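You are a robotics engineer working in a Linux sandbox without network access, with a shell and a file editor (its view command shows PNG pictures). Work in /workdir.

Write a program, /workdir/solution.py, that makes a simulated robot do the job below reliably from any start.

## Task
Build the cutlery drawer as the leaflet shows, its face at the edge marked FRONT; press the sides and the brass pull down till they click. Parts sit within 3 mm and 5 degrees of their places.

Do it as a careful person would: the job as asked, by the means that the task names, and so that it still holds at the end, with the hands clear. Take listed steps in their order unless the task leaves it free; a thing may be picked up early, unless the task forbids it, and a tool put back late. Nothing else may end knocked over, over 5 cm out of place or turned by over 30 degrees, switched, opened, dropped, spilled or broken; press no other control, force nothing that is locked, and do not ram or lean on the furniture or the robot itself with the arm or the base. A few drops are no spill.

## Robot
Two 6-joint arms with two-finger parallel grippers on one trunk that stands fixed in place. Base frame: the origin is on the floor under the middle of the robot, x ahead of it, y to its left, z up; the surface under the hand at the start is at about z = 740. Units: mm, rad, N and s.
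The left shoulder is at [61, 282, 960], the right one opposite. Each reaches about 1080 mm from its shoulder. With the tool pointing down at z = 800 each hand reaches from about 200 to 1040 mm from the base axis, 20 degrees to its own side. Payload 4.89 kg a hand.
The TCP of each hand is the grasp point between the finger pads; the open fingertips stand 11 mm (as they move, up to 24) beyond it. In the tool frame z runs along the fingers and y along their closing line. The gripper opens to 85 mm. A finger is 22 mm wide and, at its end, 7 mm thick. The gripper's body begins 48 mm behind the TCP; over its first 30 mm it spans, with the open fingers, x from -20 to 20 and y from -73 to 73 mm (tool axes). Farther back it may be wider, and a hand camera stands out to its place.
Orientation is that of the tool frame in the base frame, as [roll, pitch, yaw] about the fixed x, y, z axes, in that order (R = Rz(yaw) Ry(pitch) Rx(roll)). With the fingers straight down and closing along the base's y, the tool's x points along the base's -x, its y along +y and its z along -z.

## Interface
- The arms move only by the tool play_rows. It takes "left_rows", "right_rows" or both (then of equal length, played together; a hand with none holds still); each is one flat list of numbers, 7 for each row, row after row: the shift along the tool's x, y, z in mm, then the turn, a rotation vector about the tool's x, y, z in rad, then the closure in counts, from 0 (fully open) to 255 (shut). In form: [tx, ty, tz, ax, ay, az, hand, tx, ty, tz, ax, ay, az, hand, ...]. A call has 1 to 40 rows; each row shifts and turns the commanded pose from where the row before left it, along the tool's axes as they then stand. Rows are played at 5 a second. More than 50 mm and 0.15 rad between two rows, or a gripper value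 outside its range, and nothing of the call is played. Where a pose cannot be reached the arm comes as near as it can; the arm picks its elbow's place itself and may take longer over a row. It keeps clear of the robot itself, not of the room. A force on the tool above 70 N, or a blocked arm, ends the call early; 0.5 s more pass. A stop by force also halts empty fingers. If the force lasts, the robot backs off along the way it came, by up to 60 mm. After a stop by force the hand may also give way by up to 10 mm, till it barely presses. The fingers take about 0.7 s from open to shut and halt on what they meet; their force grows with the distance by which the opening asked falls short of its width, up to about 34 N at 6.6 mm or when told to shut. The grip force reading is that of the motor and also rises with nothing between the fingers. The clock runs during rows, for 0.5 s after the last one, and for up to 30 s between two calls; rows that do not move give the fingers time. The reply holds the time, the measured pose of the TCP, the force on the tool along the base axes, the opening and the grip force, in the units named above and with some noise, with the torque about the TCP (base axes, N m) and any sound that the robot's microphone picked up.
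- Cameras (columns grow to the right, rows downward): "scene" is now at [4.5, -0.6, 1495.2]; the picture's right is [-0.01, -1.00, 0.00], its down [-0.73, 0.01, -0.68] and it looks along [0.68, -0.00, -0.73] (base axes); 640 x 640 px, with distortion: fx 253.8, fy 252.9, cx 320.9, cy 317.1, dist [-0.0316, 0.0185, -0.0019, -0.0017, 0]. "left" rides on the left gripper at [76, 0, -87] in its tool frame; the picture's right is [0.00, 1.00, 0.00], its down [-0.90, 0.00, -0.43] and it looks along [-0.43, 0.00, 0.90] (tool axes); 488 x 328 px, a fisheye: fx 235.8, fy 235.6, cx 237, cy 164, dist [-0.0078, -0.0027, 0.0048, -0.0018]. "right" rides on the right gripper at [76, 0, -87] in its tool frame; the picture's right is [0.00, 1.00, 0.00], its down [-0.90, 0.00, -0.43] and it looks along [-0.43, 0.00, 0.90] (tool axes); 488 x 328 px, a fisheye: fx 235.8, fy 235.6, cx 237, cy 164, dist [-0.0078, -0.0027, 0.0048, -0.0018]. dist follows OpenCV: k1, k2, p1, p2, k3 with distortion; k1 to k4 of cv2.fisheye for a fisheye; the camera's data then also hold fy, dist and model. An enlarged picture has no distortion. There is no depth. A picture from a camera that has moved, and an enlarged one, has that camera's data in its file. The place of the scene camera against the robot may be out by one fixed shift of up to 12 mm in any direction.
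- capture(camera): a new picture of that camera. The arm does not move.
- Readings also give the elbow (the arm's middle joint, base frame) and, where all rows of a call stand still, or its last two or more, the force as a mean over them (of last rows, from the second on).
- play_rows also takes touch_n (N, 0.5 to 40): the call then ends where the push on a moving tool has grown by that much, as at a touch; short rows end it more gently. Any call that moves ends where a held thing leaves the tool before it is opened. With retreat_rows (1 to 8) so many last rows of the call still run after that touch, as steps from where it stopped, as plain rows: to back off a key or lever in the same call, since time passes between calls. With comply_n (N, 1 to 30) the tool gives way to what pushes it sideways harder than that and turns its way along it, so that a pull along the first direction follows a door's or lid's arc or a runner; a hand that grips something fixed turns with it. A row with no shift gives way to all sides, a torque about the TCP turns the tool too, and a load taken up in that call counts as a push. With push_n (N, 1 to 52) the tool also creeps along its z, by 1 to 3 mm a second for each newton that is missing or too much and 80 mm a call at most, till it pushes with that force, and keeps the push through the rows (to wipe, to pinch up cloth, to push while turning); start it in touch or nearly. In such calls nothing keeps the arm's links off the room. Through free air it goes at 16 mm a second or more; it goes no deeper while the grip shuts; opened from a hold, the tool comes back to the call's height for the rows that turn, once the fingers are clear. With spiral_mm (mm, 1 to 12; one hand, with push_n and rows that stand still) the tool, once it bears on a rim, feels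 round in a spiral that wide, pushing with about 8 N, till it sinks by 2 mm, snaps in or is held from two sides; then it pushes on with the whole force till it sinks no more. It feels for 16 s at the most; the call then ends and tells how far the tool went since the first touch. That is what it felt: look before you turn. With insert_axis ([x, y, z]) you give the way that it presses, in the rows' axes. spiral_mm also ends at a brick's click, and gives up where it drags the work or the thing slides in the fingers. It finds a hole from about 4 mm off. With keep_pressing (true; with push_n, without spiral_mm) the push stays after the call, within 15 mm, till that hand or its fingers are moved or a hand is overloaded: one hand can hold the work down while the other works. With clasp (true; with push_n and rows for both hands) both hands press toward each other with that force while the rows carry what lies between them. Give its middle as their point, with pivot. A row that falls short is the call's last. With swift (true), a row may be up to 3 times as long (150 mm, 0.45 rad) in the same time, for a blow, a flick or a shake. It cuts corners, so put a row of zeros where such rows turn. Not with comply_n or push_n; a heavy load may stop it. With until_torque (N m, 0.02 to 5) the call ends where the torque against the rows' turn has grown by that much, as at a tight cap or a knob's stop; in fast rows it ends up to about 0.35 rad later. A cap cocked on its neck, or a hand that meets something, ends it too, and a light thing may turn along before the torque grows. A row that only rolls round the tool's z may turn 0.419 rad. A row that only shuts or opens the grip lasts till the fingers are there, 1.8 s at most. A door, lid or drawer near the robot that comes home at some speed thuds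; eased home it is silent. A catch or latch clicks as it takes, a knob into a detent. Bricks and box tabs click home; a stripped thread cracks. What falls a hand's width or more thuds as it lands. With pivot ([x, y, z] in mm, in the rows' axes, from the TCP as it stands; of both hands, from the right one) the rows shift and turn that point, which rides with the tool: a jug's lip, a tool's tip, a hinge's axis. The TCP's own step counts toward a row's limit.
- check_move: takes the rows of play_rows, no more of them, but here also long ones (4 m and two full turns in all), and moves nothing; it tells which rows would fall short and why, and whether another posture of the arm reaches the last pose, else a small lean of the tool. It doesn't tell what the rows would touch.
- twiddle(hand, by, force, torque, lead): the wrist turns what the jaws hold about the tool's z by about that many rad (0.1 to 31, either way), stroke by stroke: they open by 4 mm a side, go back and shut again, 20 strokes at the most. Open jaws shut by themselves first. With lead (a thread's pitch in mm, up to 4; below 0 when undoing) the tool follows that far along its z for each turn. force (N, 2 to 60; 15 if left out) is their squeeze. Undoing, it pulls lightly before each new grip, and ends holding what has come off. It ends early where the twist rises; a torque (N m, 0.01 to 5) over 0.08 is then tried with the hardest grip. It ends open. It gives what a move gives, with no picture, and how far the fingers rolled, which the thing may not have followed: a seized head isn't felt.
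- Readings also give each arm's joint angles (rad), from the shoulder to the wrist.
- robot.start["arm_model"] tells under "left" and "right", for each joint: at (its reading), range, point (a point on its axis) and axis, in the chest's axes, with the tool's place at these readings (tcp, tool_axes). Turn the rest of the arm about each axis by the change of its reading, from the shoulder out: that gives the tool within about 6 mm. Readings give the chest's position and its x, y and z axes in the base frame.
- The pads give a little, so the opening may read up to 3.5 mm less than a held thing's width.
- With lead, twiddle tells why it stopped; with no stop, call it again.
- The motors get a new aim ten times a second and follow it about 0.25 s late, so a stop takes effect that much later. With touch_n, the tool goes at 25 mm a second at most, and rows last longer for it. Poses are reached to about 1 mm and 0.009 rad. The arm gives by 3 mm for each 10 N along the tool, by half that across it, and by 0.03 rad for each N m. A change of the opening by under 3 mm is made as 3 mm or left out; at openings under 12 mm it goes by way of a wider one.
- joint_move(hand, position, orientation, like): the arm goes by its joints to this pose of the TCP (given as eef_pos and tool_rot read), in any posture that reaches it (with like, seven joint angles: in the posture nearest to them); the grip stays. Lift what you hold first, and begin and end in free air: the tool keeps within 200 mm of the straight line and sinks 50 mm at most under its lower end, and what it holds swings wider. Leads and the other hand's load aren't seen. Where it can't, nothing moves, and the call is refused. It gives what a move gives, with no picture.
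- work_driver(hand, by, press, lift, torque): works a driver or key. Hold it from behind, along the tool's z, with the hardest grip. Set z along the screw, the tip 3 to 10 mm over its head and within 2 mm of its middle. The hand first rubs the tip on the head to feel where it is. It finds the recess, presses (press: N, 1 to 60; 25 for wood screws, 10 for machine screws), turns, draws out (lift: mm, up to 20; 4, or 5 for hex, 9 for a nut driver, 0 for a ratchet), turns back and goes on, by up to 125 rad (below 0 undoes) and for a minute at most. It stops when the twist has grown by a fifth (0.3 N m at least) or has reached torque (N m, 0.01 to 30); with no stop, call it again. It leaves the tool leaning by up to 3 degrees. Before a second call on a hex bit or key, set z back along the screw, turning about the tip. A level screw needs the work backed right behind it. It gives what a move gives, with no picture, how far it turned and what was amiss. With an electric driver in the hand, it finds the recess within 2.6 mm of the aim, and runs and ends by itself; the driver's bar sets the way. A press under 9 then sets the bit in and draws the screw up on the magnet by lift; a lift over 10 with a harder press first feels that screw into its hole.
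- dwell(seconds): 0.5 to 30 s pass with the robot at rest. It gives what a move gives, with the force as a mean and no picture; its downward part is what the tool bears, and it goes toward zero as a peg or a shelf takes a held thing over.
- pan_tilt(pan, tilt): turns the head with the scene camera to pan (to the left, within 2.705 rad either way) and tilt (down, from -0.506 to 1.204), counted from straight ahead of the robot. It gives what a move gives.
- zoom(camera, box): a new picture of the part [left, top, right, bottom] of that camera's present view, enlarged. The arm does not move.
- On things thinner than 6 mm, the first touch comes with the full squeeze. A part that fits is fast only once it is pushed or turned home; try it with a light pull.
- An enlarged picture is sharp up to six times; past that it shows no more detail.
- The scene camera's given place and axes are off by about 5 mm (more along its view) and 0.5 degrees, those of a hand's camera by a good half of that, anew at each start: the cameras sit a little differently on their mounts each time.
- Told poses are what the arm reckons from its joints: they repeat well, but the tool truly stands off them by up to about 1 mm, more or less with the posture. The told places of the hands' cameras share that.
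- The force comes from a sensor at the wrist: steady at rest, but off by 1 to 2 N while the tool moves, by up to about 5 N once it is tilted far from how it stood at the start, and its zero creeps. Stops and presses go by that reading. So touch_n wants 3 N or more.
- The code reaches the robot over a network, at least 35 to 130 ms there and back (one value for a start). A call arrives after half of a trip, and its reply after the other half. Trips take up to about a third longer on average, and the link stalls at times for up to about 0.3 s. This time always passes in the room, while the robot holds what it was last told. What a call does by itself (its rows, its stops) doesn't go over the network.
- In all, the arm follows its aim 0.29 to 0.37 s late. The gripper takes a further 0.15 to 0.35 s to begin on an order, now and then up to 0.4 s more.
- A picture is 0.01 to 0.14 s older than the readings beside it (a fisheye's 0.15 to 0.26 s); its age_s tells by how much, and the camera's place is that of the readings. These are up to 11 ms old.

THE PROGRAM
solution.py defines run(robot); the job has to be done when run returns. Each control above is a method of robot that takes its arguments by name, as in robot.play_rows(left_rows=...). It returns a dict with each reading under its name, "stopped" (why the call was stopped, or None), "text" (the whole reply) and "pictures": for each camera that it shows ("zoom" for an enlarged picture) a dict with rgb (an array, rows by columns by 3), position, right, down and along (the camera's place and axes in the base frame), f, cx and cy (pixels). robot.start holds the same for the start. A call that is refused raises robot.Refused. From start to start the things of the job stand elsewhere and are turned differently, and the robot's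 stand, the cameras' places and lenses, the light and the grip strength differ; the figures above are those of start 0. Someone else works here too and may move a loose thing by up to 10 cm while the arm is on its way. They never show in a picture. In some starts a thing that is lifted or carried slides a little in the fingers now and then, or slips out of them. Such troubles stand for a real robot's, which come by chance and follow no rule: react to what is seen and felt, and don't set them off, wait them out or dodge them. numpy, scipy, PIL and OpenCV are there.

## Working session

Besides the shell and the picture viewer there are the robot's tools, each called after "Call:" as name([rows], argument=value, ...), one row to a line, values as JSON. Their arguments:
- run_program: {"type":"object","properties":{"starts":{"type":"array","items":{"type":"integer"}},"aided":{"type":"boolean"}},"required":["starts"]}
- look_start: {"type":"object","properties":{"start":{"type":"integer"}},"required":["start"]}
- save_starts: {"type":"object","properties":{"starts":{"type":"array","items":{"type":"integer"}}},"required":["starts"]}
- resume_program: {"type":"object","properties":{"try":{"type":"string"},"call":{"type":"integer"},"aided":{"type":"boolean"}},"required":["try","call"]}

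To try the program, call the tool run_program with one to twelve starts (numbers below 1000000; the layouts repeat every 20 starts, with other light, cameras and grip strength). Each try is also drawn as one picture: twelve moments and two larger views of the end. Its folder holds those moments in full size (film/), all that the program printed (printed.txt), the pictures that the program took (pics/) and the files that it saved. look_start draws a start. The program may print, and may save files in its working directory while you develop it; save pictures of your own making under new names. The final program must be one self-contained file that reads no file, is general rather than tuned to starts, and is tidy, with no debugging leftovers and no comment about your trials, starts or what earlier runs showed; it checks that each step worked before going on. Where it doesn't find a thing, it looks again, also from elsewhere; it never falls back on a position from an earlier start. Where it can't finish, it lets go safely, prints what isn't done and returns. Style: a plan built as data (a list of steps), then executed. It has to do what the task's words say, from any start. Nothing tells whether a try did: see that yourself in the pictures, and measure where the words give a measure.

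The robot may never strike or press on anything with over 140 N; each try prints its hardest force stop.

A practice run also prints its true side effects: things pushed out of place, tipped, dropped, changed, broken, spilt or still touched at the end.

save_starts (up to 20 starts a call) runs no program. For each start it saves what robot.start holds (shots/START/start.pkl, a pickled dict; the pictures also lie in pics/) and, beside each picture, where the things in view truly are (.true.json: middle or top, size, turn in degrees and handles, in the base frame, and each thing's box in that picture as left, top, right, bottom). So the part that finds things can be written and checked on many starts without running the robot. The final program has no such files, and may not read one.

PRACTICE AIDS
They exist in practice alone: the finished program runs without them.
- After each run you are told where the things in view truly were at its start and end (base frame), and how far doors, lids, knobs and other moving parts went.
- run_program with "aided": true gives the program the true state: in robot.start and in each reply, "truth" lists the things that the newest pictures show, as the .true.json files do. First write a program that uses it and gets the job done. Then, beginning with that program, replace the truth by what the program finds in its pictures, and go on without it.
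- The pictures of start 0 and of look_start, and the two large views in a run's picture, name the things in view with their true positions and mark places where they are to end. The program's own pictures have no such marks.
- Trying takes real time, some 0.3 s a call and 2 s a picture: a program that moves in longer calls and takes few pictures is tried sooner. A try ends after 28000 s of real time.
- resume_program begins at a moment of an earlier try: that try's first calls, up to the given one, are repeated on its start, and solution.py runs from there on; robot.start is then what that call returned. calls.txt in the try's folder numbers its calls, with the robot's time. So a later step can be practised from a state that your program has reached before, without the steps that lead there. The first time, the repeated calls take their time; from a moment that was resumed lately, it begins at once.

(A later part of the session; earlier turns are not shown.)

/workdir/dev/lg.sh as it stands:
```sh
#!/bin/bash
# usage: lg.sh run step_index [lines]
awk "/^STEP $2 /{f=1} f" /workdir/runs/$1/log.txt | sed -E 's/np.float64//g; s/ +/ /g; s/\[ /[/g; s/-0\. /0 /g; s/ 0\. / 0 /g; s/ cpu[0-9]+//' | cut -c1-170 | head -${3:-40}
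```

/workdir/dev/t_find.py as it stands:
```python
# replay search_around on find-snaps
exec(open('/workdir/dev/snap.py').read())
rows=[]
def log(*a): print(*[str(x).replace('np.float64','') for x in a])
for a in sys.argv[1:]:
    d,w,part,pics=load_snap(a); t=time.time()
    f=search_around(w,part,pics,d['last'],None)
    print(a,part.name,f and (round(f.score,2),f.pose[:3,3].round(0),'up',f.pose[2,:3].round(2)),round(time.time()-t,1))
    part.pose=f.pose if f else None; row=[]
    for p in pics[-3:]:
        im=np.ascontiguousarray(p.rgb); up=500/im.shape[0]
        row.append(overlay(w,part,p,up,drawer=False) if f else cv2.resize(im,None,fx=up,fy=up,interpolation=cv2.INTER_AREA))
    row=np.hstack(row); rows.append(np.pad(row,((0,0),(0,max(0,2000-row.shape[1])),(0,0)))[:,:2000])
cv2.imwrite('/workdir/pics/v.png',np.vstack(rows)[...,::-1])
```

Call:
run_program(starts=[200,201,202,203,204,205,206,207,208,209])

```text
start 200: the program ran to its end; ended at 823 s after 514 calls; force stops 0; side effects: none; picture: runs/031_start200/film.png
truly, at the start (base frame, mm): drawer bottom middle [842.0, 29.0, 746.0], turned -90.0 degrees; inner front middle [725.0, -295.0, 784.0], turned -90.0 degrees; drawer back middle [770.0, -295.0, 784.0], turned -90.0 degrees; cross divider middle [620.0, -49.0, 762.0], turned 67.0 degrees; long divider middle [815.0, 310.0, 772.0], turned 0.0 degrees; long divider middle [815.0, 348.0, 772.0], turned 0.0 degrees; long divider middle [815.0, 386.0, 772.0], turned 0.0 degrees; short divider middle [769.0, 424.0, 772.0], turned 0.0 degrees; short divider middle [861.0, 424.0, 772.0], turned 0.0 degrees; drawer face middle [832.0, -295.0, 797.0], turned -90.0 degrees; top till middle [1065.0, -342.0, 751.0],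 turned -63.0 degrees; left drawer side middle [815.0, 269.0, 779.0], turned -90.0 degrees; right drawer side middle [815.0, 225.0, 779.0], turned -90.0 degrees; edge pull middle [960.0, 338.0, 748.0], turned 96.0 degrees
truly, at the end (base frame, mm): drawer bottom middle [716.0, 28.0, 746.0], turned -91.0 degrees; inner front middle [592.0, 30.0, 786.0], turned -91.0 degrees; drawer back middle [839.0, 27.0, 786.0], turned -91.0 degrees; cross divider middle [774.0, 27.0, 774.0], turned -91.0 degrees; long divider middle [684.0, 86.0, 774.0], turned -1.0 degrees; long divider middle [683.0, 28.0, 774.0], turned -1.0 degrees; long divider middle [683.0, -30.0, 774.0], turned -1.0 degrees; short divider middle [807.0, 66.0, 774.0], turned 0.0 degrees; short divider middle [806.0, -12.0, 774.0], turned -1.0 degrees; drawer face middle [582.0, 30.0, 790.0], turned -91.0 degrees; top till middle [803.0, 27.0, 808.0], turned -91.0 degrees; left drawer side middle [717.0, 151.0, 782.0], turned -91.0 degrees; right drawer side middle [714.0, -95.0, 782.0], turned -91.0 degrees; edge pull middle [561.0, 30.0, 830.0], turned -91.0 degrees

start 201: the program ran to its end; ended at 879 s after 549 calls; force stops 0; side effects: none; picture: runs/031_start201/film.png
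truly, at the start (base frame, mm): drawer bottom middle [852.0, 54.0, 746.0], turned 90.0 degrees; inner front middle [775.0, -245.0, 784.0], turned -90.0 degrees; drawer back middle [820.0, -245.0, 784.0], turned -90.0 degrees; cross divider middle [660.0, -167.0, 762.0], turned -74.0 degrees; long divider middle [865.0, 360.0, 772.0], turned 0.0 degrees; long divider middle [865.0, 398.0, 772.0], turned 0.0 degrees; long divider middle [865.0, 436.0, 772.0], turned 0.0 degrees; short divider middle [819.0, 474.0, 772.0], turned 0.0 degrees; short divider middle [911.0, 474.0, 772.0], turned 0.0 degrees; drawer face middle [882.0, -245.0, 797.0], turned -90.0 degrees; top till middle [1107.0, -232.0, 751.0], turned 157.0 degrees; left drawer side middle [865.0, 319.0, 779.0], turned -90.0 degrees; right drawer side middle [865.0, 275.0, 779.0], turned -90.0 degrees; edge pull middle [1070.0, 344.0, 748.0], turned -2.0 degrees
truly, at the end (base frame, mm): drawer bottom middle [738.0, 54.0, 746.0], turned 89.0 degrees; inner front middle [862.0, 52.0, 786.0], turned 89.0 degrees; drawer back middle [616.0, 56.0, 786.0], turned 89.0 degrees; cross divider middle [680.0, 55.0, 774.0], turned 89.0 degrees; long divider middle [769.0, -5.0, 774.0], turned -1.0 degrees; long divider middle [770.0, 53.0, 774.0], turned -1.0 degrees; long divider middle [772.0, 111.0, 774.0], turned -1.0 degrees; short divider middle [647.0, 16.0, 774.0], turned -1.0 degrees; short divider middle [649.0, 94.0, 774.0], turned -1.0 degrees; drawer face middle [872.0, 51.0, 790.0], turned 89.0 degrees; top till middle [651.0, 55.0, 808.0], turned -91.0 degrees; left drawer side middle [736.0, -69.0, 782.0], turned 89.0 degrees; right drawer side middle [740.0, 177.0, 782.0], turned 89.0 degrees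; edge pull middle [893.0, 51.0, 829.0], turned 89.0 degrees

start 202: the program ran to its end; ended at 767 s after 471 calls; force stops 0; side effects: none; picture: runs/031_start202/film.png
truly, at the start (base frame, mm): drawer bottom middle [630.0, -107.0, 746.0], turned -8.0 degrees; inner front middle [675.0, -445.0, 784.0], turned -90.0 degrees; drawer back middle [720.0, -445.0, 784.0], turned -90.0 degrees; cross divider middle [545.0, -435.0, 762.0], turned 107.0 degrees; long divider middle [765.0, 160.0, 772.0], turned 0.0 degrees; long divider middle [765.0, 198.0, 772.0], turned 0.0 degrees; long divider middle [765.0, 236.0, 772.0], turned 0.0 degrees; short divider middle [719.0, 274.0, 772.0], turned 0.0 degrees; short divider middle [811.0, 274.0, 772.0], turned 0.0 degrees; drawer face middle [782.0, -445.0, 797.0], turned -90.0 degrees; top till middle [1009.0, -401.0, 751.0], turned -19.0 degrees; left drawer side middle [765.0, 119.0, 779.0], turned -90.0 degrees; right drawer side middle [765.0, 75.0, 779.0], turned -90.0 degrees; edge pull middle [863.0, -85.0, 748.0], turned -108.0 degrees
truly, at the end (base frame, mm): drawer bottom middle [631.0, -107.0, 746.0], turned -8.0 degrees; inner front middle [615.0, -229.0, 786.0], turned -8.0 degrees; drawer back middle [648.0, 15.0, 786.0], turned -8.0 degrees; cross divider middle [640.0, -50.0, 774.0], turned -8.0 degrees; long divider middle [570.0, -131.0, 774.0], turned -98.0 degrees; long divider middle [628.0, -140.0, 774.0], turned -98.0 degrees; long divider middle [685.0, -147.0, 774.0], turned -98.0 degrees; short divider middle [605.0, -13.0, 774.0], turned -97.0 degrees; short divider middle [683.0, -23.0, 774.0], turned -98.0 degrees; drawer face middle [612.0, -240.0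, 790.0], turned -8.0 degrees; top till middle [644.0, -20.0, 808.0], turned -8.0 degrees; left drawer side middle [510.0, -90.0, 782.0], turned -8.0 degrees; right drawer side middle [753.0, -124.0, 782.0], turned -8.0 degrees; edge pull middle [609.0, -261.0, 829.0], turned -8.0 degrees

start 203: the program ran to its end; ended at 988 s after 569 calls; force stops 0; side effects: none; picture: runs/031_start203/film.png
truly, at the start (base frame, mm): drawer bottom middle [888.0, -49.0, 746.0], turned 178.0 degrees; inner front middle [775.0, -395.0, 784.0], turned -90.0 degrees; drawer back middle [820.0, -395.0, 784.0], turned -90.0 degrees; cross divider middle [667.0, -134.0, 762.0], turned -117.0 degrees; long divider middle [865.0, 210.0, 772.0], turned 0.0 degrees; long divider middle [865.0, 248.0, 772.0], turned 0.0 degrees; long divider middle [865.0, 286.0, 772.0], turned 0.0 degrees; short divider middle [819.0, 324.0, 772.0], turned 0.0 degrees; short divider middle [911.0, 324.0, 772.0], turned 0.0 degrees; drawer face middle [882.0, -395.0, 797.0], turned -90.0 degrees; top till middle [1106.0, -342.0, 751.0], turned 36.0 degrees; left drawer side middle [865.0, 169.0, 779.0], turned -90.0 degrees; right drawer side middle [865.0, 125.0, 779.0], turned -90.0 degrees; edge pull middle [861.0, 440.0, 748.0], turned -165.0 degrees
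truly, at the end (base frame, mm): drawer bottom middle [738.0, -84.0, 746.0], turned -178.0 degrees; inner front middle [734.0, 40.0, 786.0], turned -178.0 degrees; drawer back middle [741.0, -207.0, 786.0], turned -178.0 degrees; cross divider middle [740.0, -142.0, 774.0], turned -178.0 degrees; long divider middle [795.0, -50.0, 774.0], turned -88.0 degrees; long divider middle [737.0, -51.0, 774.0], turned 92.0 degrees; long divider middle [679.0, -53.0, 774.0], turned -88.0 degrees; short divider middle [779.0, -173.0, 774.0], turned -89.0 degrees; short divider middle [702.0, -175.0, 774.0], turned -88.0 degrees; drawer face middle [735.0, 50.0, 790.0], turned -178.0 degrees; top till middle [741.0, -171.0, 808.0], turned 2.0 degrees; left drawer side middle [861.0, -80.0, 782.0], turned -178.0 degrees; right drawer side middle [615.0, -87.0, 782.0], turned -178.0 degrees; edge pull middle [734.0, 71.0, 829.0], turned -178.0 degrees

start 204: the program ran to its end; ended at 1378 s after 684 calls; force stops 0; side effects: none; picture: runs/031_start204/film.png
truly, at the start (base frame, mm): drawer bottom middle [834.0, -102.0, 746.0], turned -92.0 degrees; inner front middle [775.0, -445.0, 784.0], turned -90.0 degrees; drawer back middle [820.0, -445.0, 784.0], turned -90.0 degrees; cross divider middle [864.0, -257.0, 762.0], turned -4.0 degrees; long divider middle [865.0, 160.0, 772.0], turned 0.0 degrees; long divider middle [865.0, 198.0, 772.0], turned 0.0 degrees; long divider middle [865.0, 236.0, 772.0], turned 0.0 degrees; short divider middle [819.0, 274.0, 772.0], turned 0.0 degrees; short divider middle [911.0, 274.0, 772.0], turned 0.0 degrees; drawer face middle [936.0, -435.0, 787.0], turned 93.0 degrees; top till middle [1025.0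, -521.0, 751.0], turned -87.0 degrees; left drawer side middle [865.0, 119.0, 779.0], turned -90.0 degrees; right drawer side middle [865.0, 75.0, 779.0], turned -90.0 degrees; edge pull middle [873.0, 358.0, 748.0], turned 84.0 degrees
truly, at the end (base frame, mm): drawer bottom middle [730.0, -121.0, 746.0], turned -92.0 degrees; inner front middle [606.0, -117.0, 786.0], turned -92.0 degrees; drawer back middle [852.0, -124.0, 786.0], turned -92.0 degrees; cross divider middle [788.0, -122.0, 774.0], turned -92.0 degrees; long divider middle [700.0, -62.0, 774.0], turned -2.0 degrees; long divider middle [696.0, -119.0, 774.0], turned -2.0 degrees; long divider middle [694.0, -178.0, 774.0], turned -2.0 degrees; short divider middle [822.0, -84.0, 774.0], turned -2.0 degrees; short divider middle [819.0, -162.0, 774.0], turned -2.0 degrees; drawer face middle [596.0, -115.0, 790.0], turned -92.0 degrees; top till middle [817.0, -124.0, 808.0], turned -92.0 degrees; left drawer side middle [734.0, 2.0, 782.0], turned -92.0 degrees; right drawer side middle [725.0, -244.0, 782.0], turned -92.0 degrees; edge pull middle [576.0, -114.0, 830.0], turned -92.0 degrees

start 205: the program ran to its end; ended at 983 s after 563 calls; force stops 0; side effects: none; picture: runs/031_start205/film.png
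truly, at the start (base frame, mm): drawer bottom middle [804.0, -21.0, 746.0], turned -87.0 degrees; inner front middle [675.0, -345.0, 784.0], turned -90.0 degrees; drawer back middle [720.0, -345.0, 784.0], turned -90.0 degrees; cross divider middle [535.0, -127.0, 762.0], turned 87.0 degrees; long divider middle [765.0, 260.0, 772.0], turned 0.0 degrees; long divider middle [765.0, 298.0, 772.0], turned 0.0 degrees; long divider middle [765.0, 336.0, 772.0], turned 0.0 degrees; short divider middle [719.0, 374.0, 772.0], turned 0.0 degrees; short divider middle [811.0, 374.0, 772.0], turned 0.0 degrees; drawer face middle [782.0, -345.0, 797.0], turned -90.0 degrees; top till middle [935.0, -387.0, 751.0], turned 158.0 degrees; left drawer side middle [765.0, 219.0, 779.0], turned -90.0 degrees; right drawer side middle [765.0, 175.0, 779.0], turned -90.0 degrees; edge pull middle [956.0, 201.0, 748.0], turned 111.0 degrees
truly, at the end (base frame, mm): drawer bottom middle [717.0, -45.0, 746.0], turned -93.0 degrees; inner front middle [594.0, -39.0, 786.0], turned -93.0 degrees; drawer back middle [840.0, -51.0, 786.0], turned -93.0 degrees; cross divider middle [775.0, -48.0, 774.0], turned -93.0 degrees; long divider middle [688.0, 15.0, 774.0], turned -3.0 degrees; long divider middle [686.0, -43.0, 774.0], turned -3.0 degrees; long divider middle [682.0, -101.0, 774.0], turned -3.0 degrees; short divider middle [810.0, -10.0, 774.0], turned -3.0 degrees; short divider middle [806.0, -88.0, 774.0], turned -3.0 degrees; drawer face middle [584.0, -37.0, 790.0], turned -93.0 degrees; top till middle [805.0, -49.0, 808.0], turned -93.0 degrees; left drawer side middle [723.0, 78.0, 782.0], turned -93.0 degrees; right drawer side middle [711.0, -168.0, 782.0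], turned -93.0 degrees; edge pull middle [563.0, -36.0, 829.0], turned -93.0 degrees

start 206: the program ran to its end; ended at 1003 s after 563 calls; force stops 0; side effects: none; picture: runs/031_start206/film.png
truly, at the start (base frame, mm): drawer bottom middle [772.0, -73.0, 746.0], turned -83.0 degrees; inner front middle [675.0, -395.0, 784.0], turned -90.0 degrees; drawer back middle [720.0, -395.0, 784.0], turned -90.0 degrees; cross divider middle [616.0, -174.0, 772.0], turned -145.0 degrees; long divider middle [765.0, 210.0, 772.0], turned 0.0 degrees; long divider middle [765.0, 248.0, 772.0], turned 0.0 degrees; long divider middle [765.0, 286.0, 772.0], turned 0.0 degrees; short divider middle [719.0, 324.0, 772.0], turned 0.0 degrees; short divider middle [811.0, 324.0, 772.0], turned 0.0 degrees; drawer face middle [782.0, -395.0, 797.0], turned -90.0 degrees; top till middle [941.0, -440.0, 751.0], turned -94.0 degrees; left drawer side middle [765.0, 169.0, 779.0], turned -90.0 degrees; right drawer side middle [765.0, 125.0, 779.0], turned -90.0 degrees; edge pull middle [1011.0, 216.0, 748.0], turned 98.0 degrees
truly, at the end (base frame, mm): drawer bottom middle [696.0, -90.0, 746.0], turned -83.0 degrees; inner front middle [574.0, -107.0, 786.0], turned -83.0 degrees; drawer back middle [819.0, -73.0, 786.0], turned -83.0 degrees; cross divider middle [754.0, -82.0, 774.0], turned -82.0 degrees; long divider middle [657.0, -37.0, 774.0], turned 8.0 degrees; long divider middle [672.0, -152.0, 774.0], turned 8.0 degrees; long divider middle [665.0, -94.0, 774.0], turned 8.0 degrees; short divider middle [781.0, -40.0, 774.0], turned 8.0 degrees; short divider middle [792.0, -117.0, 774.0], turned 8.0 degrees; drawer face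 middle [564.0, -107.0, 790.0], turned -83.0 degrees; top till middle [784.0, -79.0, 808.0], turned -82.0 degrees; left drawer side middle [681.0, 32.0, 782.0], turned -82.0 degrees; right drawer side middle [712.0, -212.0, 782.0], turned -83.0 degrees; edge pull middle [543.0, -110.0, 829.0], turned -82.0 degrees

start 207: the program ran to its end; ended at 885 s after 551 calls; force stops 0; side effects: none; picture: runs/031_start207/film.png
truly, at the start (base frame, mm): drawer bottom middle [609.0, 91.0, 746.0], turned -90.0 degrees; inner front middle [625.0, -245.0, 784.0], turned -90.0 degrees; drawer back middle [670.0, -245.0, 784.0], turned -90.0 degrees; cross divider middle [599.0, -78.0, 762.0], turned -169.0 degrees; long divider middle [715.0, 360.0, 772.0], turned 0.0 degrees; long divider middle [715.0, 398.0, 772.0], turned 0.0 degrees; long divider middle [715.0, 436.0, 772.0], turned 0.0 degrees; short divider middle [669.0, 474.0, 772.0], turned 0.0 degrees; short divider middle [761.0, 474.0, 772.0], turned 0.0 degrees; drawer face middle [732.0, -245.0, 797.0], turned -90.0 degrees; top till middle [832.0, -288.0, 751.0], turned 90.0 degrees; left drawer side middle [715.0, 319.0, 779.0], turned -90.0 degrees; right drawer side middle [715.0, 275.0, 779.0], turned -90.0 degrees; edge pull middle [838.0, 11.0, 748.0], turned 152.0 degrees
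truly, at the end (base frame, mm): drawer bottom middle [621.0, 76.0, 746.0], turned -91.0 degrees; inner front middle [498.0, 77.0, 786.0], turned -91.0 degrees; drawer back middle [744.0, 75.0, 786.0], turned -91.0 degrees; cross divider middle [679.0, 76.0, 774.0], turned -91.0 degrees; long divider middle [589.0, 134.0, 774.0], turned -1.0 degrees; long divider middle [589.0, 76.0, 774.0], turned -1.0 degrees; long divider middle [588.0, 18.0, 774.0], turned 0.0 degrees; short divider middle [712.0, 114.0, 774.0], turned -1.0 degrees; short divider middle [711.0, 36.0, 774.0], turned -1.0 degrees; drawer face middle [487.0, 78.0, 790.0], turned -91.0 degrees; top till middle [709.0, 75.0, 808.0], turned 89.0 degrees; left drawer side middle [622.0, 199.0, 782.0], turned -91.0 degrees; right drawer side middle [620.0, -47.0, 782.0], turned -91.0 degrees; edge pull middle [466.0, 78.0, 829.0], turned -91.0 degrees

start 208: the program ran to its end; ended at 944 s after 565 calls; force stops 0; side effects: none; picture: runs/031_start208/film.png
truly, at the start (base frame, mm): drawer bottom middle [694.0, -77.0, 746.0], turned 99.0 degrees; inner front middle [725.0, -395.0, 784.0], turned -90.0 degrees; drawer back middle [770.0, -395.0, 784.0], turned -90.0 degrees; cross divider middle [726.0, -233.0, 762.0], turned -179.0 degrees; long divider middle [815.0, 210.0, 772.0], turned 0.0 degrees; long divider middle [815.0, 248.0, 772.0], turned 0.0 degrees; long divider middle [815.0, 286.0, 772.0], turned 0.0 degrees; short divider middle [769.0, 324.0, 772.0], turned 0.0 degrees; short divider middle [861.0, 324.0, 772.0], turned 0.0 degrees; drawer face middle [899.0, -394.0, 787.0], turned 87.0 degrees; top till middle [1068.0, -406.0, 751.0], turned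 96.0 degrees; left drawer side middle [815.0, 169.0, 779.0], turned -90.0 degrees; right drawer side middle [815.0, 125.0, 779.0], turned -90.0 degrees; edge pull middle [920.0, -75.0, 748.0], turned -153.0 degrees
truly, at the end (base frame, mm): drawer bottom middle [708.0, -95.0, 746.0], turned 97.0 degrees; inner front middle [830.0, -80.0, 786.0], turned 97.0 degrees; drawer back middle [586.0, -110.0, 786.0], turned 97.0 degrees; cross divider middle [651.0, -102.0, 774.0], turned 97.0 degrees; long divider middle [747.0, -149.0, 774.0], turned 7.0 degrees; long divider middle [734.0, -34.0, 774.0], turned 7.0 degrees; long divider middle [741.0, -91.0, 774.0], turned 7.0 degrees; short divider middle [623.0, -144.0, 774.0], turned 7.0 degrees; short divider middle [614.0, -67.0, 774.0], turned 7.0 degrees; drawer face middle [840.0, -80.0, 790.0], turned 97.0 degrees; top till middle [620.0, -105.0, 808.0], turned 97.0 degrees; left drawer side middle [723.0, -217.0, 782.0], turned 97.0 degrees; right drawer side middle [693.0, 27.0, 782.0], turned 97.0 degrees; edge pull middle [861.0, -77.0, 830.0], turned 97.0 degrees

start 209: the program ran to its end; ended at 899 s after 524 calls; force stops 0; side effects: none; picture: runs/031_start209/film.png
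truly, at the start (base frame, mm): drawer bottom middle [689.0, 104.0, 746.0], turned -94.0 degrees; inner front middle [625.0, -245.0, 784.0], turned -90.0 degrees; drawer back middle [670.0, -245.0, 784.0], turned -90.0 degrees; cross divider middle [692.0, 50.0, 774.0], turned 167.0 degrees; long divider middle [715.0, 360.0, 772.0], turned 0.0 degrees; long divider middle [715.0, 398.0, 772.0], turned 0.0 degrees; long divider middle [715.0, 436.0, 772.0], turned 0.0 degrees; short divider middle [669.0, 474.0, 772.0], turned 0.0 degrees; short divider middle [761.0, 474.0, 772.0], turned 0.0 degrees; drawer face middle [732.0, -245.0, 797.0], turned -90.0 degrees; top till middle [891.0, -259.0, 751.0], turned -109.0 degrees; left drawer side middle [715.0, 319.0, 779.0], turned -90.0 degrees; right drawer side middle [715.0, 275.0, 779.0], turned -90.0 degrees; edge pull middle [1008.0, 349.0, 748.0], turned 148.0 degrees
truly, at the end (base frame, mm): drawer bottom middle [665.0, 67.0, 746.0], turned -90.0 degrees; inner front middle [541.0, 67.0, 786.0], turned -90.0 degrees; drawer back middle [788.0, 69.0, 786.0], turned -90.0 degrees; cross divider middle [723.0, 68.0, 774.0], turned -90.0 degrees; long divider middle [632.0, 125.0, 774.0], turned 0.0 degrees; long divider middle [632.0, 67.0, 774.0], turned 0.0 degrees; long divider middle [633.0, 9.0, 774.0], turned 0.0 degrees; short divider middle [755.0, 107.0, 774.0], turned 0.0 degrees; short divider middle [756.0, 30.0, 774.0], turned 1.0 degrees; drawer face middle [532.0, 67.0, 790.0], turned -90.0 degrees; top till middle [752.0, 68.0, 808.0], turned -90.0 degrees; left drawer side middle [664.0, 190.0, 782.0], turned -90.0 degrees; right drawer side middle [666.0, -56.0, 782.0], turned -90.0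 degrees; edge pull middle [511.0, 67.0, 830.0], turned -90.0 degrees
```

```bash
cd /workdir; cat dev/brief.sh; bash dev/brief.sh $(ls runs | grep ^031); ls runs/031_start204 | grep -v snap; cat runs/031_start204/printed.txt | head
```

```text
#!/bin/bash
# usage: brief.sh run_folder...  : one line a step
cd /workdir/runs
for r in "$@"; do echo "== $r $(tail -1 $r/log.txt | cut -c1-30)"; awk '/^STEP/{printf "| %s%s ", substr($4,1,2), substr($5,1,1)} /^   short/{printf "%s ",$2} /heard (snap|click)/{printf "snap "} /TESTDROP/{printf "TD "} /heard thud/{printf "THUD "} /SETBACK/{sub("SETBACK ","");printf "<%s> ",$0} /\] (find|hand_over|drag|set_down|press) /{printf "%s ",$4} /Traceback/{printf "EXC "} /force on the tool|blocked/{printf "FORCE "} END{print ""}' $r/log.txt | cut -c1-900; done
== 031_start200 end 823 514 cpu 58.672272131
|  |  set_down drag | les 1.9 press snap | ris 1.7 press snap | inf -0.3 | ba 0.2 | crd -0.2 | lod -0.4 | lod 0.1 | lod 0.2 | shd 0.2 | shd 0.1 | fa -0.9 | pu 0.6 press snap | ti <the right hand got no hold of the till> <the till stands otherwise than it seemed> -0.2 |  |  
== 031_start201 end 879 549 cpu 73.699860642
|  |  set_down drag | les 1.4 press snap | ris hand_over 1.6 press snap | inf 0.0 | ba -0.4 | crd -0.0 | lod 0.1 | lod 0.2 | lod -0.4 | shd -0.5 | shd <the short divider isn't where it was> find 0.0 | fa -0.2 | pu <the pull stands otherwise than it seemed> set_down 0.7 press snap | ti -0.2 |  |  
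== 031_start202 end 767 471 cpu 58.272264712
|  |  | les 1.9 press snap | ris 1.4 press snap | inf 0.3 | ba -0.2 | crd -0.1 | lod 0.1 | lod 0.6 | lod 0.1 | shd 0.6 | shd -0.1 | fa -0.4 | pu 1.1 press snap | ti -0.4 |  |  
== 031_start203 end 988 569 cpu 190.543300741
|  |  set_down drag | les 1.3 press snap | ris 1.3 press snap | inf 0.1 | ba 0.5 | crd -0.8 | lod -0.7 | lod <the long divider slipped out of the left hand> find hand_over 0.2 | lod 0.1 | shd -0.3 | shd 6.8 | fa -0.4 | pu 0.8 press snap | ti -0.2 |  |  
== 031_start204 end 1378 684 cpu 385.906405084
|  |  <the left hand got no hold of the till> <the left hand got no hold of the till> <the left hand got no hold of the till> <the left hand got no hold of the till> <the left hand got no hold of the till> <the left hand got no hold of the till> set_down drag | les <no hand can take the left side to its seat> find find 1.7 press snap | ris 1.7 press snap | inf 0.3 | ba 0.1 | crd -0.2 | lod 0.1 | lod -0.1 | lod -0.2 | shd -0.0 | shd 0.2 | fa -0.0 | pu <the pull isn't where it was> find 0.8 press snap | ti -0.5 |  |  
== 031_start205 end 983 563 cpu 125.665056191
|  |  set_down drag | les 1.5 press snap | ris 1.3 press snap | inf 0.2 | ba 68.7 64.3 68.8 0.7 | crd 0.1 | lod 0.3 | lod 0.6 | lod 0.2 | shd 0.1 | shd 0.4 | fa -0.3 | pu 0.8 press snap | ti <the till isn't where it was> find -0.4 |  |  
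== 031_start206 end 1003 563 cpu 138.975211631
|  |  set_down drag | les 1.4 press snap | ris 1.3 press snap | inf 63.5 -0.5 | ba 0.6 | crd -0.3 | lod 41.5 -0.6 | lod -0.6 | lod 0.1 | shd -0.1 | shd 0.0 | fa -0.3 | pu drag find 0.6 press snap | ti -0.4 |  |  
== 031_start207 end 885 551 cpu 82.590036695
|  |  set_down drag | les 1.4 press snap | ris 1.4 press snap FORCE FORCE | inf -0.4 | ba 64.9 64.3 68.9 0.4 | crd -0.1 | lod -0.2 | lod -0.0 | lod -0.4 | shd -0.4 | shd -0.0 | fa -0.7 | pu 0.4 press snap | ti -0.2 |  |  
== 031_start208 end 944 565 cpu 110.880964786
|  |  set_down set_down set_down drag | les 0.9 press snap | ris 1.3 press snap | inf -0.5 | ba -0.0 | crd 0.1 | lod 0.1 | lod 0.0 | lod 0.1 | shd 0.7 | shd 0.0 | fa -0.5 | pu 1.5 press snap | ti -0.4 |  |  
== 031_start209 end 899 524 cpu 138.057702796
|  |  set_down drag | les 1.1 press snap | ris 2.2 press snap | inf -0.2 | ba 0.8 | crd 0.2 | lod -0.4 | lod -0.7 | lod 0.2 | shd -0.5 | shd 0.3 | fa -0.7 | pu drag find 0.5 press snap | ti -0.5 |  |  
calls.txt
film
film.png
log.txt
pics
printed.txt
solution.py
state_00.pkl
state_01.pkl
state_02.pkl
state_03.pkl
state_04.pkl
state_05.pkl
state_06.pkl
state_07.pkl
state_08.pkl
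state_09.pkl
state_10.pkl
state_11.pkl
state_12.pkl
state_13.pkl
state_14.pkl
state_15.pkl
state_16.pkl
```

View /workdir/runs/031_start204/film.png

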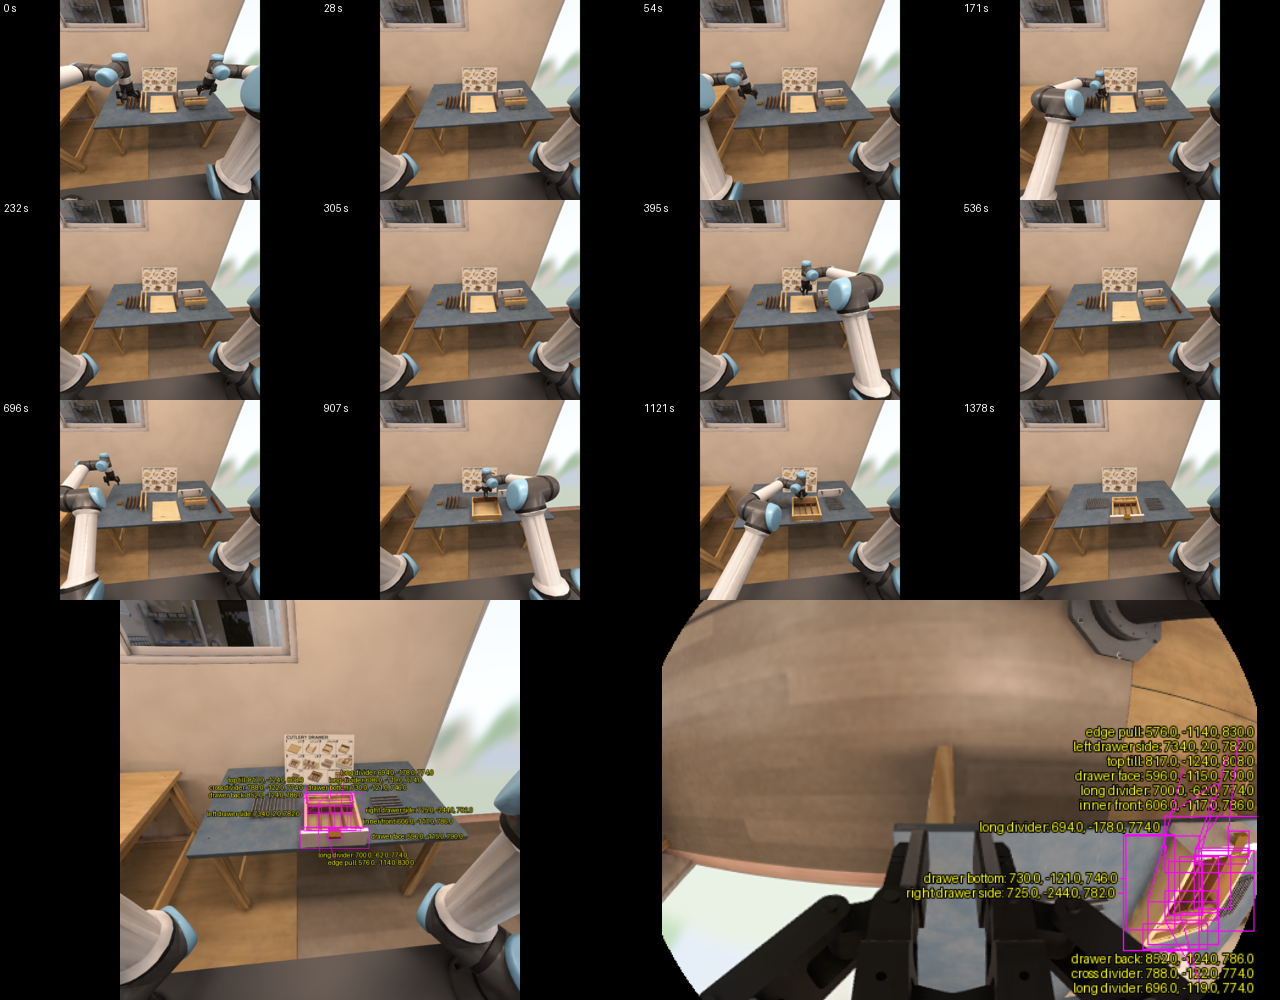

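```bash
cd /workdir; bash dev/lg.sh 031_start204 0 40; bash dev/lg.sh 031_start204 1 70 | cut -c1-200
```

```text
STEP 0 #0 
[0s #0] survey
[62s #36] look_for face 
 found [((0.73), 336), ((0.73), 336), ((0.73), 336)]
 at [948.84 -435.54 787.17] up [0 0 1.] err None
[91s #40] look_for till 
 found [((0.39), 29), ((0.22), -48), ((0.74), 148)]
 at [832.58 96.92 816.79] up [0.01 -0.15 -0.99] err None
STEP 1 #46 
[126s #46] prepare
site [-72. 0.]
[126s #46] park till
[126s #46] pick till
 scores ((0.65), (0.65))
 confirm [-2.7 1.6 -0.3 -148.9 -10.6 -0.8] err None
 scores ((0.57), (0.43))
 confirm [-0.2 -0.1 0 0.1 0 -0.4] err None
SETBACK the left hand got no hold of the till
[174s #57] get_clear
[176s #58] prepare
site [-72. 0.]
[176s #58] park till
[176s #58] pick till
 scores ((0.63), (0.63))
 confirm [0.3 -1. -3.3 0.8 2.2 0 ] err None
 scores ((0.61), (0.73))
 confirm [0.1 0.2 4.5 7.5 2.1 0.4] err None
SETBACK the left hand got no hold of the till
[207s #67] get_clear
[210s #69] get_clear
[215s #71] prepare
 drawer 0.85
site [-96. 0.]
[219s #73] park till
[219s #73] pick till
 scores ((0.68), (0.68))
 confirm [0 -0.3 -4.2 0.1 -2.5 -0.5] err None
 scores ((0.64), (0.74))
 confirm [-1.3 -0.2 3.8 -8.2 0.5 0.2] err None
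SETBACK the left hand got no hold of the till
STEP 1 #46 
[126s #46] prepare
site [-72. 0.]
[126s #46] park till
[126s #46] pick till
 scores ((0.65), (0.65))
 confirm [-2.7 1.6 -0.3 -148.9 -10.6 -0.8] err None
 scores ((0.57), (0.43))
 confirm [-0.2 -0.1 0 0.1 0 -0.4] err None
SETBACK the left hand got no hold of the till
[174s #57] get_clear
[176s #58] prepare
site [-72. 0.]
[176s #58] park till
[176s #58] pick till
 scores ((0.63), (0.63))
 confirm [0.3 -1. -3.3 0.8 2.2 0 ] err None
 scores ((0.61), (0.73))
 confirm [0.1 0.2 4.5 7.5 2.1 0.4] err None
SETBACK the left hand got no hold of the till
[207s #67] get_clear
[210s #69] get_clear
[215s #71] prepare
 drawer 0.85
site [-96. 0.]
[219s #73] park till
[219s #73] pick till
 scores ((0.68), (0.68))
 confirm [0 -0.3 -4.2 0.1 -2.5 -0.5] err None
 scores ((0.64), (0.74))
 confirm [-1.3 -0.2 3.8 -8.2 0.5 0.2] err None
SETBACK the left hand got no hold of the till
[250s #84] get_clear
[253s #86] prepare
site [-96. 0.]
[253s #86] park till
[253s #86] pick till
 scores ((0.68), (0.68))
 confirm [-0.6 0.3 -3.9 0.7 -0.1 -0.2] err None
 scores ((0.64), (0.74))
 confirm [-1.7 -0.2 4.2 -9.9 -1.2 -0.6] err None
SETBACK the left hand got no hold of the till
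[277s #95] get_clear
[280s #97] get_clear
[286s #99] prepare
 drawer 0.81
site [-96. 0.]
[291s #102] park till
[291s #102] pick till
 scores ((0.63), (0.63))
 confirm [0 0 -4.2 1.2 1.5 0.5] err None
 scores ((0.62), (0.76))
 confirm [-1.9 0 4.3 1.6 -0.8 0 ] err None
SETBACK the left hand got no hold of the till
[324s #114] get_clear
[327s #116] prepare
site [-96. 0.]
[327s #116] park till
[327s #116] pick till
 scores ((0.65), (0.65))
 confirm [-3.2 0.1 -4.1 -0.5 -3.6 -0.4] err None
 scores ((0.67), (0.79))
 confirm [1.9 -0.2 3.4 -6.9 5.6 0.7] err None
SETBACK the left hand got no hold of the till
[352s #125] get_clear
[355s #127] get_clear
[361s #129] prepare
 drawer 0.84
site [-108. -20.]
[368s #132] park cross divider
```

```bash
cd /workdir; bash dev/lg.sh 031_start207 3 60 | cut -c1-220 | tail -22; bash dev/lg.sh 031_start207 5 110 | cut -c1-200
```

```text
 confirm [-0.5 -0.3 0 0 0 0.3] err None
transfer left 0.04631321774049615
[287s #158] insert left inner front 
 drawer 0.89
 part 0.82 [-0.1 -0.3 0.3 -0.2 1.1 -0.1] err None drawer [-0.6 0 3.1] err None
 drawer 0.86
 part 0.81 [-0.3 0.1 -0.1 -0.3 0.6 -0.1] err None drawer [0.1 -0.2 0.3] err None
 rim 63.5 force [0.5 -0.4 -0.2] [-0.02, 0.04, 0.02]
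 rim 58 force [0.6 0.1 0.2] [-0.09, 0.04, 0.05]
 short -0.4 (0, 0)
[311s #173] secure inner front inner front
[311s #173] inspect inner front 
 drawer 0.90
 part 0.89 [0.6 -0.2 0.4 2.6 0.1 -1.5] err None drawer [0 0.2 -0.5] err None
 off [0.6 0 0.4 2.6 0.1 -1.3]
STEP 5 #176 back
[312s #176] build_in back
[312s #176] pick back
 scores ((0.83), (0.83))
 confirm [-0.7 0.4 0 0. 0 -2.8] err None
 scores ((0.85), (0.84))
 confirm [0.2 -0.3 0 0. 0 0.5] err None
STEP 5 #176 back
[312s #176] build_in back
[312s #176] pick back
 scores ((0.83), (0.83))
 confirm [-0.7 0.4 0 0. 0 -2.8] err None
 scores ((0.85), (0.84))
 confirm [0.2 -0.3 0 0. 0 0.5] err None
transfer right 3.2701348080075268
[331s #187] insert right back 
 drawer 0.88
 part 0.76 [0. -0.3 0.2 0.2 0.4 -0.2] err None drawer [0.2 -0.3 -0.9] err None
 drawer 0.89
 part 0.79 [0.8 -0.1 0.3 0.2 -0.5 -0.2] err None drawer [0.5 0.3 0 ] err None
 rim 63.5 force [-0.7 -0.8 3.2] [0.2, -0.05, 0.05]
 short 64.9 (0, 0)
 drawer 0.88
 part 0.78 [-1.5 0 0.1 0.1 28.4 -0.2] err None drawer [-0.5 0.2 0.3] err None
 drawer 0.88
 part 0.79 [0.8 0.2 -0.4 0.1 0.6 -0.1] err None drawer [0.7 0.3 -1. ] err None
 rim 63.5 force [-0.2 -1.5 3. ] [0.23, -0.05, 0.01]
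 rim 63.5 force [-0.3 0.9 1.8] [0.31, -0.01, 0.01]
 short 64.3 (0, 0)
 drawer 0.89
 part 0.80 [-1.5 0.2 0.3 0 31.3 -0.2] err None drawer [-0.6 -0.4 0.6] err None
 drawer 0.88
 part 0.76 [0.9 -0.2 0.4 0 1.8 -0.2] err None drawer [0.4 0.6 -0.7] err None
 rim 63.5 force [-1.7 -1.4 10.4] [0.09, -0.05, 0.06]
 rim 63.5 force [0.2 1.9 9.7] [0.03, -0.15, 0.04]
 rim 63.5 force [0.6 -0.5 9.8] [0.04, -0.13, 0.05]
 short 68.9 (0, 1.5)
 drawer 0.89
 part 0.78 [-0.9 -0.1 -0.4 0 1.5 -0.1] err None drawer [-0.6 -0.9 0.7] err None
 drawer 0.89
 part 0.77 [0.6 0.1 0.1 0.1 1.8 -0.1] err None drawer [0.5 0.4 -0.7] err None
 rim 63.5 force [0.5 -0.2 0.1] [0.03, -0.04, 0.08]
 rim 58 force [-0.5 0.3 0.2] [0.0, -0.12, 0.06]
 short 0.4 (0, -1.5)
[401s #238] secure back back
[401s #238] inspect back 
 drawer 0.87
 part 0.86 [0.1 -1.2 1.5 3.7 -0.5 -2. ] err None drawer [0. 1.1 -0.3] err None
 off [0.1 -1.4 1.5 3.7 -0.5 -1.6]
STEP 6 #241 cross divider
[402s #241] build_in cross divider
[402s #241] pick cross divider
 scores ((0.84), (0.84))
 confirm [-0.2 0.6 0 0 0 -4.2] err None
 scores ((0.88), (0.85))
 confirm [0.1 0 0. 0 0. -0.3] err None
transfer right 0.07502213938233228
[416s #250] insert right cross divider 
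 drawer 0.89
 part 0.75 [0. -0.4 -0.1 0.1 0.4 -0.1] err None drawer [0. -1.5 1.4] err None
 drawer 0.88
 part 0.72 [0.5 -0.1 -0.1 0.1 0.6 -0.2] err None drawer [0.7 -0.2 0 ] err None
 rim 63.5 force [0.6 0 -0.1] [0.01, -0.08, 0.0]
 rim 58 force [0.1 -0.8 -0.2] [-0.04, -0.15, -0.01]
 short -0.1 (0, 0)
[442s #265] secure cross divider cross divider
[442s #265] inspect cross divider 
 drawer 0.88
 part 0.82 [-0.1 -0.7 0.2 4.9 -2.1 -1.2] err None drawer [-0.6 0.3 -0.4] err None
 off [0.1 -0.7 0.3 4.9 -2.1 -0.8]
STEP 7 #268 long divider
[443s #268] build_in long divider
[443s #268] pick long divider
 scores ((0.91), (0.91))
 confirm [-0.7 0.5 0 0 0 -0.6] err None
 scores ((0.91), (0.82))
 confirm [0 -0.1 0 0 0 -0.2] err None
transfer left 1.1985212657988005
[465s #280] insert left long divider 
 drawer 0.86
 part 0.74 [0.4 -1. 0.1 0 -1.1 0 ] err None drawer [0.3 -0.3 -0.2] err None
 drawer 0.86
 part 0.49 [0.1 0 -0.1 0 0.1 -0.1] err None drawer [0. 0.5 -0.5] err None
 rim 63.5 force [0.1 -0.6 -0.1] [-0.08, 0.05, 0.06]
 rim 58 force [0.1 0 -0.1] [-0.1, 0.03, 0.04]
 rim 40.5 force [-0.1 0.6 0.3] [-0.12, 0.01, 0.0]
 rim 35 force [-0.3 0.6 -0.2] [-0.12, -0.01, 0.0]
 short -0.2 (0, 0)
[503s #301] secure long divider long divider
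[503s #301] inspect long divider 
 drawer 0.86
 part 0.83 [-0.3 0 0.2 -0.7 6.9 -5.7] err None drawer [-0.6 0.1 0.1] err None
 off [-0.4 0.1 0.2 -0.7 6.9 -5.4]
STEP 8 #304 long divider
[504s #304] build_in long divider
[504s #304] pick long divider
 scores ((0.76), (0.76))
 confirm [0.3 1.1 0 0 0 -2.7] err None
 scores ((0.78), (0.85))
 confirm [0 -0.6 0 0 0 0.5] err None
transfer left 1.2205713126266224
[517s #314] insert left long divider 
 drawer 0.82
 part 0.73 [-0.1 -0.4 0.1 0 -0.1 0.1] err None drawer [0.4 -0.3 0.2] err None
 drawer 0.81
 part 0.74 [0. 0 -0.1 0 0 -0.1] err None drawer [-0.3 0.1 0.1] err None
 rim 63.5 force [0.5 0.9 0.1] [-0.15, 0.03, -0.01]
 rim 58 force [0.4 0.4 0.7] [-0.07, 0.0, -0.01]
 rim 40.5 force [0.4 0.2 -0.5] [-0.1, 0.07, 0.01]
 rim 35 force [0.1 0.3 -0.5] [-0.1, 0.05, 0.01]
 short -0.0 (0, 0)
[554s #335] secure long divider long divider
[554s #335] inspect long divider 
 drawer 0.82
 part 0.82 [0.3 -0.2 1.6 -0.7 -8.3 -4.2] err None drawer [0 0.6 -0.8] err None
 off [0.3 -0.1 1.5 -0.7 -8.3 -3.9]
STEP 9 #338 long divider
```

```bash
cd /workdir; grep -n "force on the tool\|blocked" runs/031_start207/log.txt | cut -c1-200; n=$(grep -n "force on the tool\|blocked" runs/031_start207/log.txt | head -1 | cut -d: -f1); sed -n "$((n-14)),$((n+8))p" runs/031_start207/log.txt | cut -c1-220; cat dev/lg.sh; grep -n "STEP 2\|STEP 3" runs/031_start204/log.txt; awk '/^STEP 2 /,/^STEP 3 /' runs/031_start204/log.txt | head -50 | cut -c1-200
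```

```text
63:   call 137 play_rows | stopped in row 6 (left hand): the force on the tool changed by as much as was asked; the c | heard snap
64:stopped in row 6 (left hand): the force on the tool changed by as much as was asked; the commanded pose now lies on the row's line, as far along as the tool got
   scores (np.float64(0.87), np.float64(0.87))
   confirm [ 0.1 -0.1  0.  -0.  -0.  -0.4] err None
   scores (np.float64(0.88), np.float64(0.85))
   confirm [ 0.1  0.2  0.   0.   0.  -0.2] err None
transfer left 0.07233104789220479
[230s #118 cpu49] insert left right side 
   drawer 0.92
   part 0.88 [-0.8 -0.1  0.7 -0.1  1.1 -0.6] err None drawer [ 0.7 -0.4 -0.2] err None
   drawer 0.93
   part 0.62 [ 0.  -0.  -0.2 -0.  -0.3 -0.2] err None drawer [-0.5 -0.3 -1.2] err None
   rim 4.5 force [-0.1  0.   0.3] [-0.09, -0.02, 0.0]
   short 1.4 (0, 0)
[254s #134 cpu50] secure right side right side
[254s #134 cpu50] press right side  
   call 137 play_rows | stopped in row 6 (left hand): the force on the tool changed by as much as was asked; the c | heard snap
stopped in row 6 (left hand): the force on the tool changed by as much as was asked; the commanded pose now lies on the row's line, as far along as the tool got
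   excess at touch 0.2
   pressing [0. 0. 0.] [0. 0. 0.] [ 0.3 -0.2 -0.2] wanted [-0.   -0.06 19.8 ]
   pressing [-0.3  0.  -0.7] [ 0.1  -0.03 -5.2 ] [-2.   1.5  9.4] wanted [-0.   -0.09 29.4 ]
   pressing [-0.3  0.  -0.8] [ -0.44   0.38 -10.4 ] [-0.5 -0.2 18.3] wanted [-0.   -0.12 38.3 ]
   pressing [-0.3  0.  -0.8] [ -0.54   0.39 -15.6 ] [-2.7  1.4 28.5] wanted [-0.   -0.15 48.5 ]
   pressing [-0.4  0.  -0.8] [ -1.26   0.83 -20.8 ] [-2.8  3.  40.3] wanted [-0.   -0.18 57.  ]
   pressing [-0.4  0.1 -0.8] [ -2.01   1.68 -25.1 ] [-3.9  1.7 48.1] wanted [-0.   -0.18 57.  ]
#!/bin/bash
# usage: lg.sh run step_index [lines]
awk "/^STEP $2 /{f=1} f" /workdir/runs/$1/log.txt | sed -E 's/np.float64//g; s/ +/ /g; s/\[ /[/g; s/-0\. /0 /g; s/ 0\. / 0 /g; s/ cpu[0-9]+//' | cut -c1-170 | head -${3:-40}
88:STEP 2 #158 left side
143:STEP 3 #270 right side
STEP 2 #158 left side
[434s #158 cpu168] build_in left side
[434s #158 cpu169] park left side
[434s #158 cpu182] park left side
SETBACK no hand can take the left side to its seat
[434s #158 cpu182] get_clear
[434s #158 cpu182] build_in left side
[434s #158 cpu182] find left side
[434s #158 cpu182] look_for left side 
   found [(np.float64(0.85), 341), (np.float64(0.85), 339), (np.float64(0.85), 341)]
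   at [865.72 118.94 784.48] up [ 0.   -0.01  1.  ] err None
[459s #166 cpu194] find till
[459s #166 cpu194] look_for till 
   found [None, None, (np.float64(0.65), 146)]
   at [850.38  96.63 822.63] up [ 0.   -0.48 -0.88] err None
   found [None, None, (np.float64(0.52), 192)]
   at [850.48  96.59 822.61] up [ 0.   -0.48 -0.88] err None
   found [None, None, (np.float64(0.5), 275)]
   at [851.55  96.59 819.56] up [-0.   -0.4  -0.92] err None
   found [None, (np.float64(0.11), -502), (np.float64(0.49), 231)]
   at [614.04  -2.38 842.72] up [0.45 0.89 0.05] err None
[585s #201 cpu273] look_for till 
   found [(np.float64(0.27), -27), None, (np.float64(0.38), 29)]
   at [639.95 -18.93 813.21] up [-0.43 -0.85  0.3 ] err None
   found [(np.float64(0.33), 0), None, (np.float64(0.44), 68)]
   at [ 669.63 -223.72  797.92] up [-0.03  0.96  0.28] err None
   found [(np.float64(0.38), 56), None, (np.float64(0.39), 65)]
   at [ 669.05 -223.49  798.47] up [-0.03  0.96  0.28] err None
   found [(np.float64(0.39), 92), None, (np.float64(0.37), 55)]
   at [693.16  -1.65 775.24] up [-0.02  1.    0.05] err None
[704s #236 cpu339] pick  left side
   scores (np.float64(0.77), np.float64(0.77))
   confirm [ 0.4  0.4  0.   0.  -0.  -0.4] err None
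   scores (np.float64(0.83), np.float64(0.86))
   confirm [-0.1  0.1  0.  -0.  -0.   0.3] err None
transfer left 0.023053994269833605
[718s #245 cpu339] insert left left side 
   drawer 0.85
   part 0.88 [ 0.   0.2  0.7  0.  -0.1 -0.1] err None drawer [-0.4  0.6 -1.8] err None
   drawer 0.85
   part 0.35 [-0.  -0.  -0.1 -0.   0.  -0.1] err None drawer [-0.5  0.1  0.7] err None
   rim 4.5 force [ 0.1 -0.1  0.1] [0.02, -0.09, -0.02]
   short 1.7 (0, 0)
[740s #260 cpu340] secure left side left side
[740s #260 cpu340] press left side  
   excess at touch 0.3
   pressing [0. 0. 0.] [0. 0. 0.] [0.  0.1 2. ] wanted [ 0.01  0.14 22.  ]
   pressing [-0.5 -0.2 -0.2] [ 0.   0.  -5.2] [ 0.6 -0.1  9.9] wanted [ 0.01  0.19 29.9 ]
   call 265 play_rows |  | heard snap
   pressing [-0.3 -0.2 -1.2] [  0.19  -0.11 -10.4 ] [-3.6  2.2 17.6] wanted [ 0.01  0.24 37.6 ]
```

```bash
cd /workdir; export OMP_NUM_THREADS=1 OPENBLAS_NUM_THREADS=1; ls runs/031_start204/ | grep find; cat dev/snap.py | head -40; timeout 500 python3 dev/t_find.py 031_start204:43
```

```text
snap_040_find.pkl
snap_046_find.pkl
snap_166_find.pkl
snap_170_find.pkl
snap_174_find.pkl
snap_180_find.pkl
snap_186_find.pkl
snap_206_find.pkl
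snap_210_find.pkl
snap_217_find.pkl
snap_224_find.pkl
snap_613_find.pkl
exec(open('/workdir/dev/common.py').read())
@lru_cache(maxsize=2)
def first_pics(run):
    try: s=pickle.load(open(sorted(glob.glob(f'/workdir/runs/{run}/state_*.pkl'))[0],'rb'))['start']
    except Exception: return {}
    link=FakeLink(s); arms=joined(Arm(link,h).boxes(JOINT_CAPS) for h in HANDS)
    return {c:Picture(s['pictures'][c],Estimate(np.eye(4),SCENE_DRIFT),arms) for c in s['pictures']}
def load_snap(path):
    if not path.startswith('/'):
        r,n=path.split(':'); path=glob.glob(f'/workdir/runs/{r}/snap_{int(n):03d}_*.pkl')[0]
    d=pickle.load(open(path,'rb'))
    w=World([s.part for s in ASSEMBLY])
    for p,(n,pose,seat_) in zip(w.parts+[w.leaflet],d['parts']): p.name,p.pose,p.seat=n,pose,seat_
    w.racks=Boxes(*d['racks']); w.table=d['table']
    pics=[]; first=first_pics(path.split('/')[3])
    for data,c,m,a in d['pics']:
        p=Picture(data,Estimate(m,SCENE_DRIFT),Boxes(*a),first.get(c)); p.cam=c; p.drifts=c=='scene'; pics.append(p)
    return d,w,w.parts[d['part']],pics
def overlay(w,part,p,up=1,drawer=True):
    S=[Sighting(p,part.shape,Estimate(part.pose,RESTING),w.solids(without=[part]).grown(.5))] if part.pose is not None else []
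    if drawer: S.append(Sighting(p,w.drawer(),Estimate(w.bottom.pose,RESTING),w.solids(without=w.built).grown(3)))
    return draw(S,up)Traceback (most recent call last):
  File "/workdir/dev/t_find.py", line 6, in <module>
    d,w,part,pics=load_snap(a); t=time.time()
                  ~~~~~~~~~^^^
  File "<string>", line 10, in load_snap
IndexError: list index out of range
```

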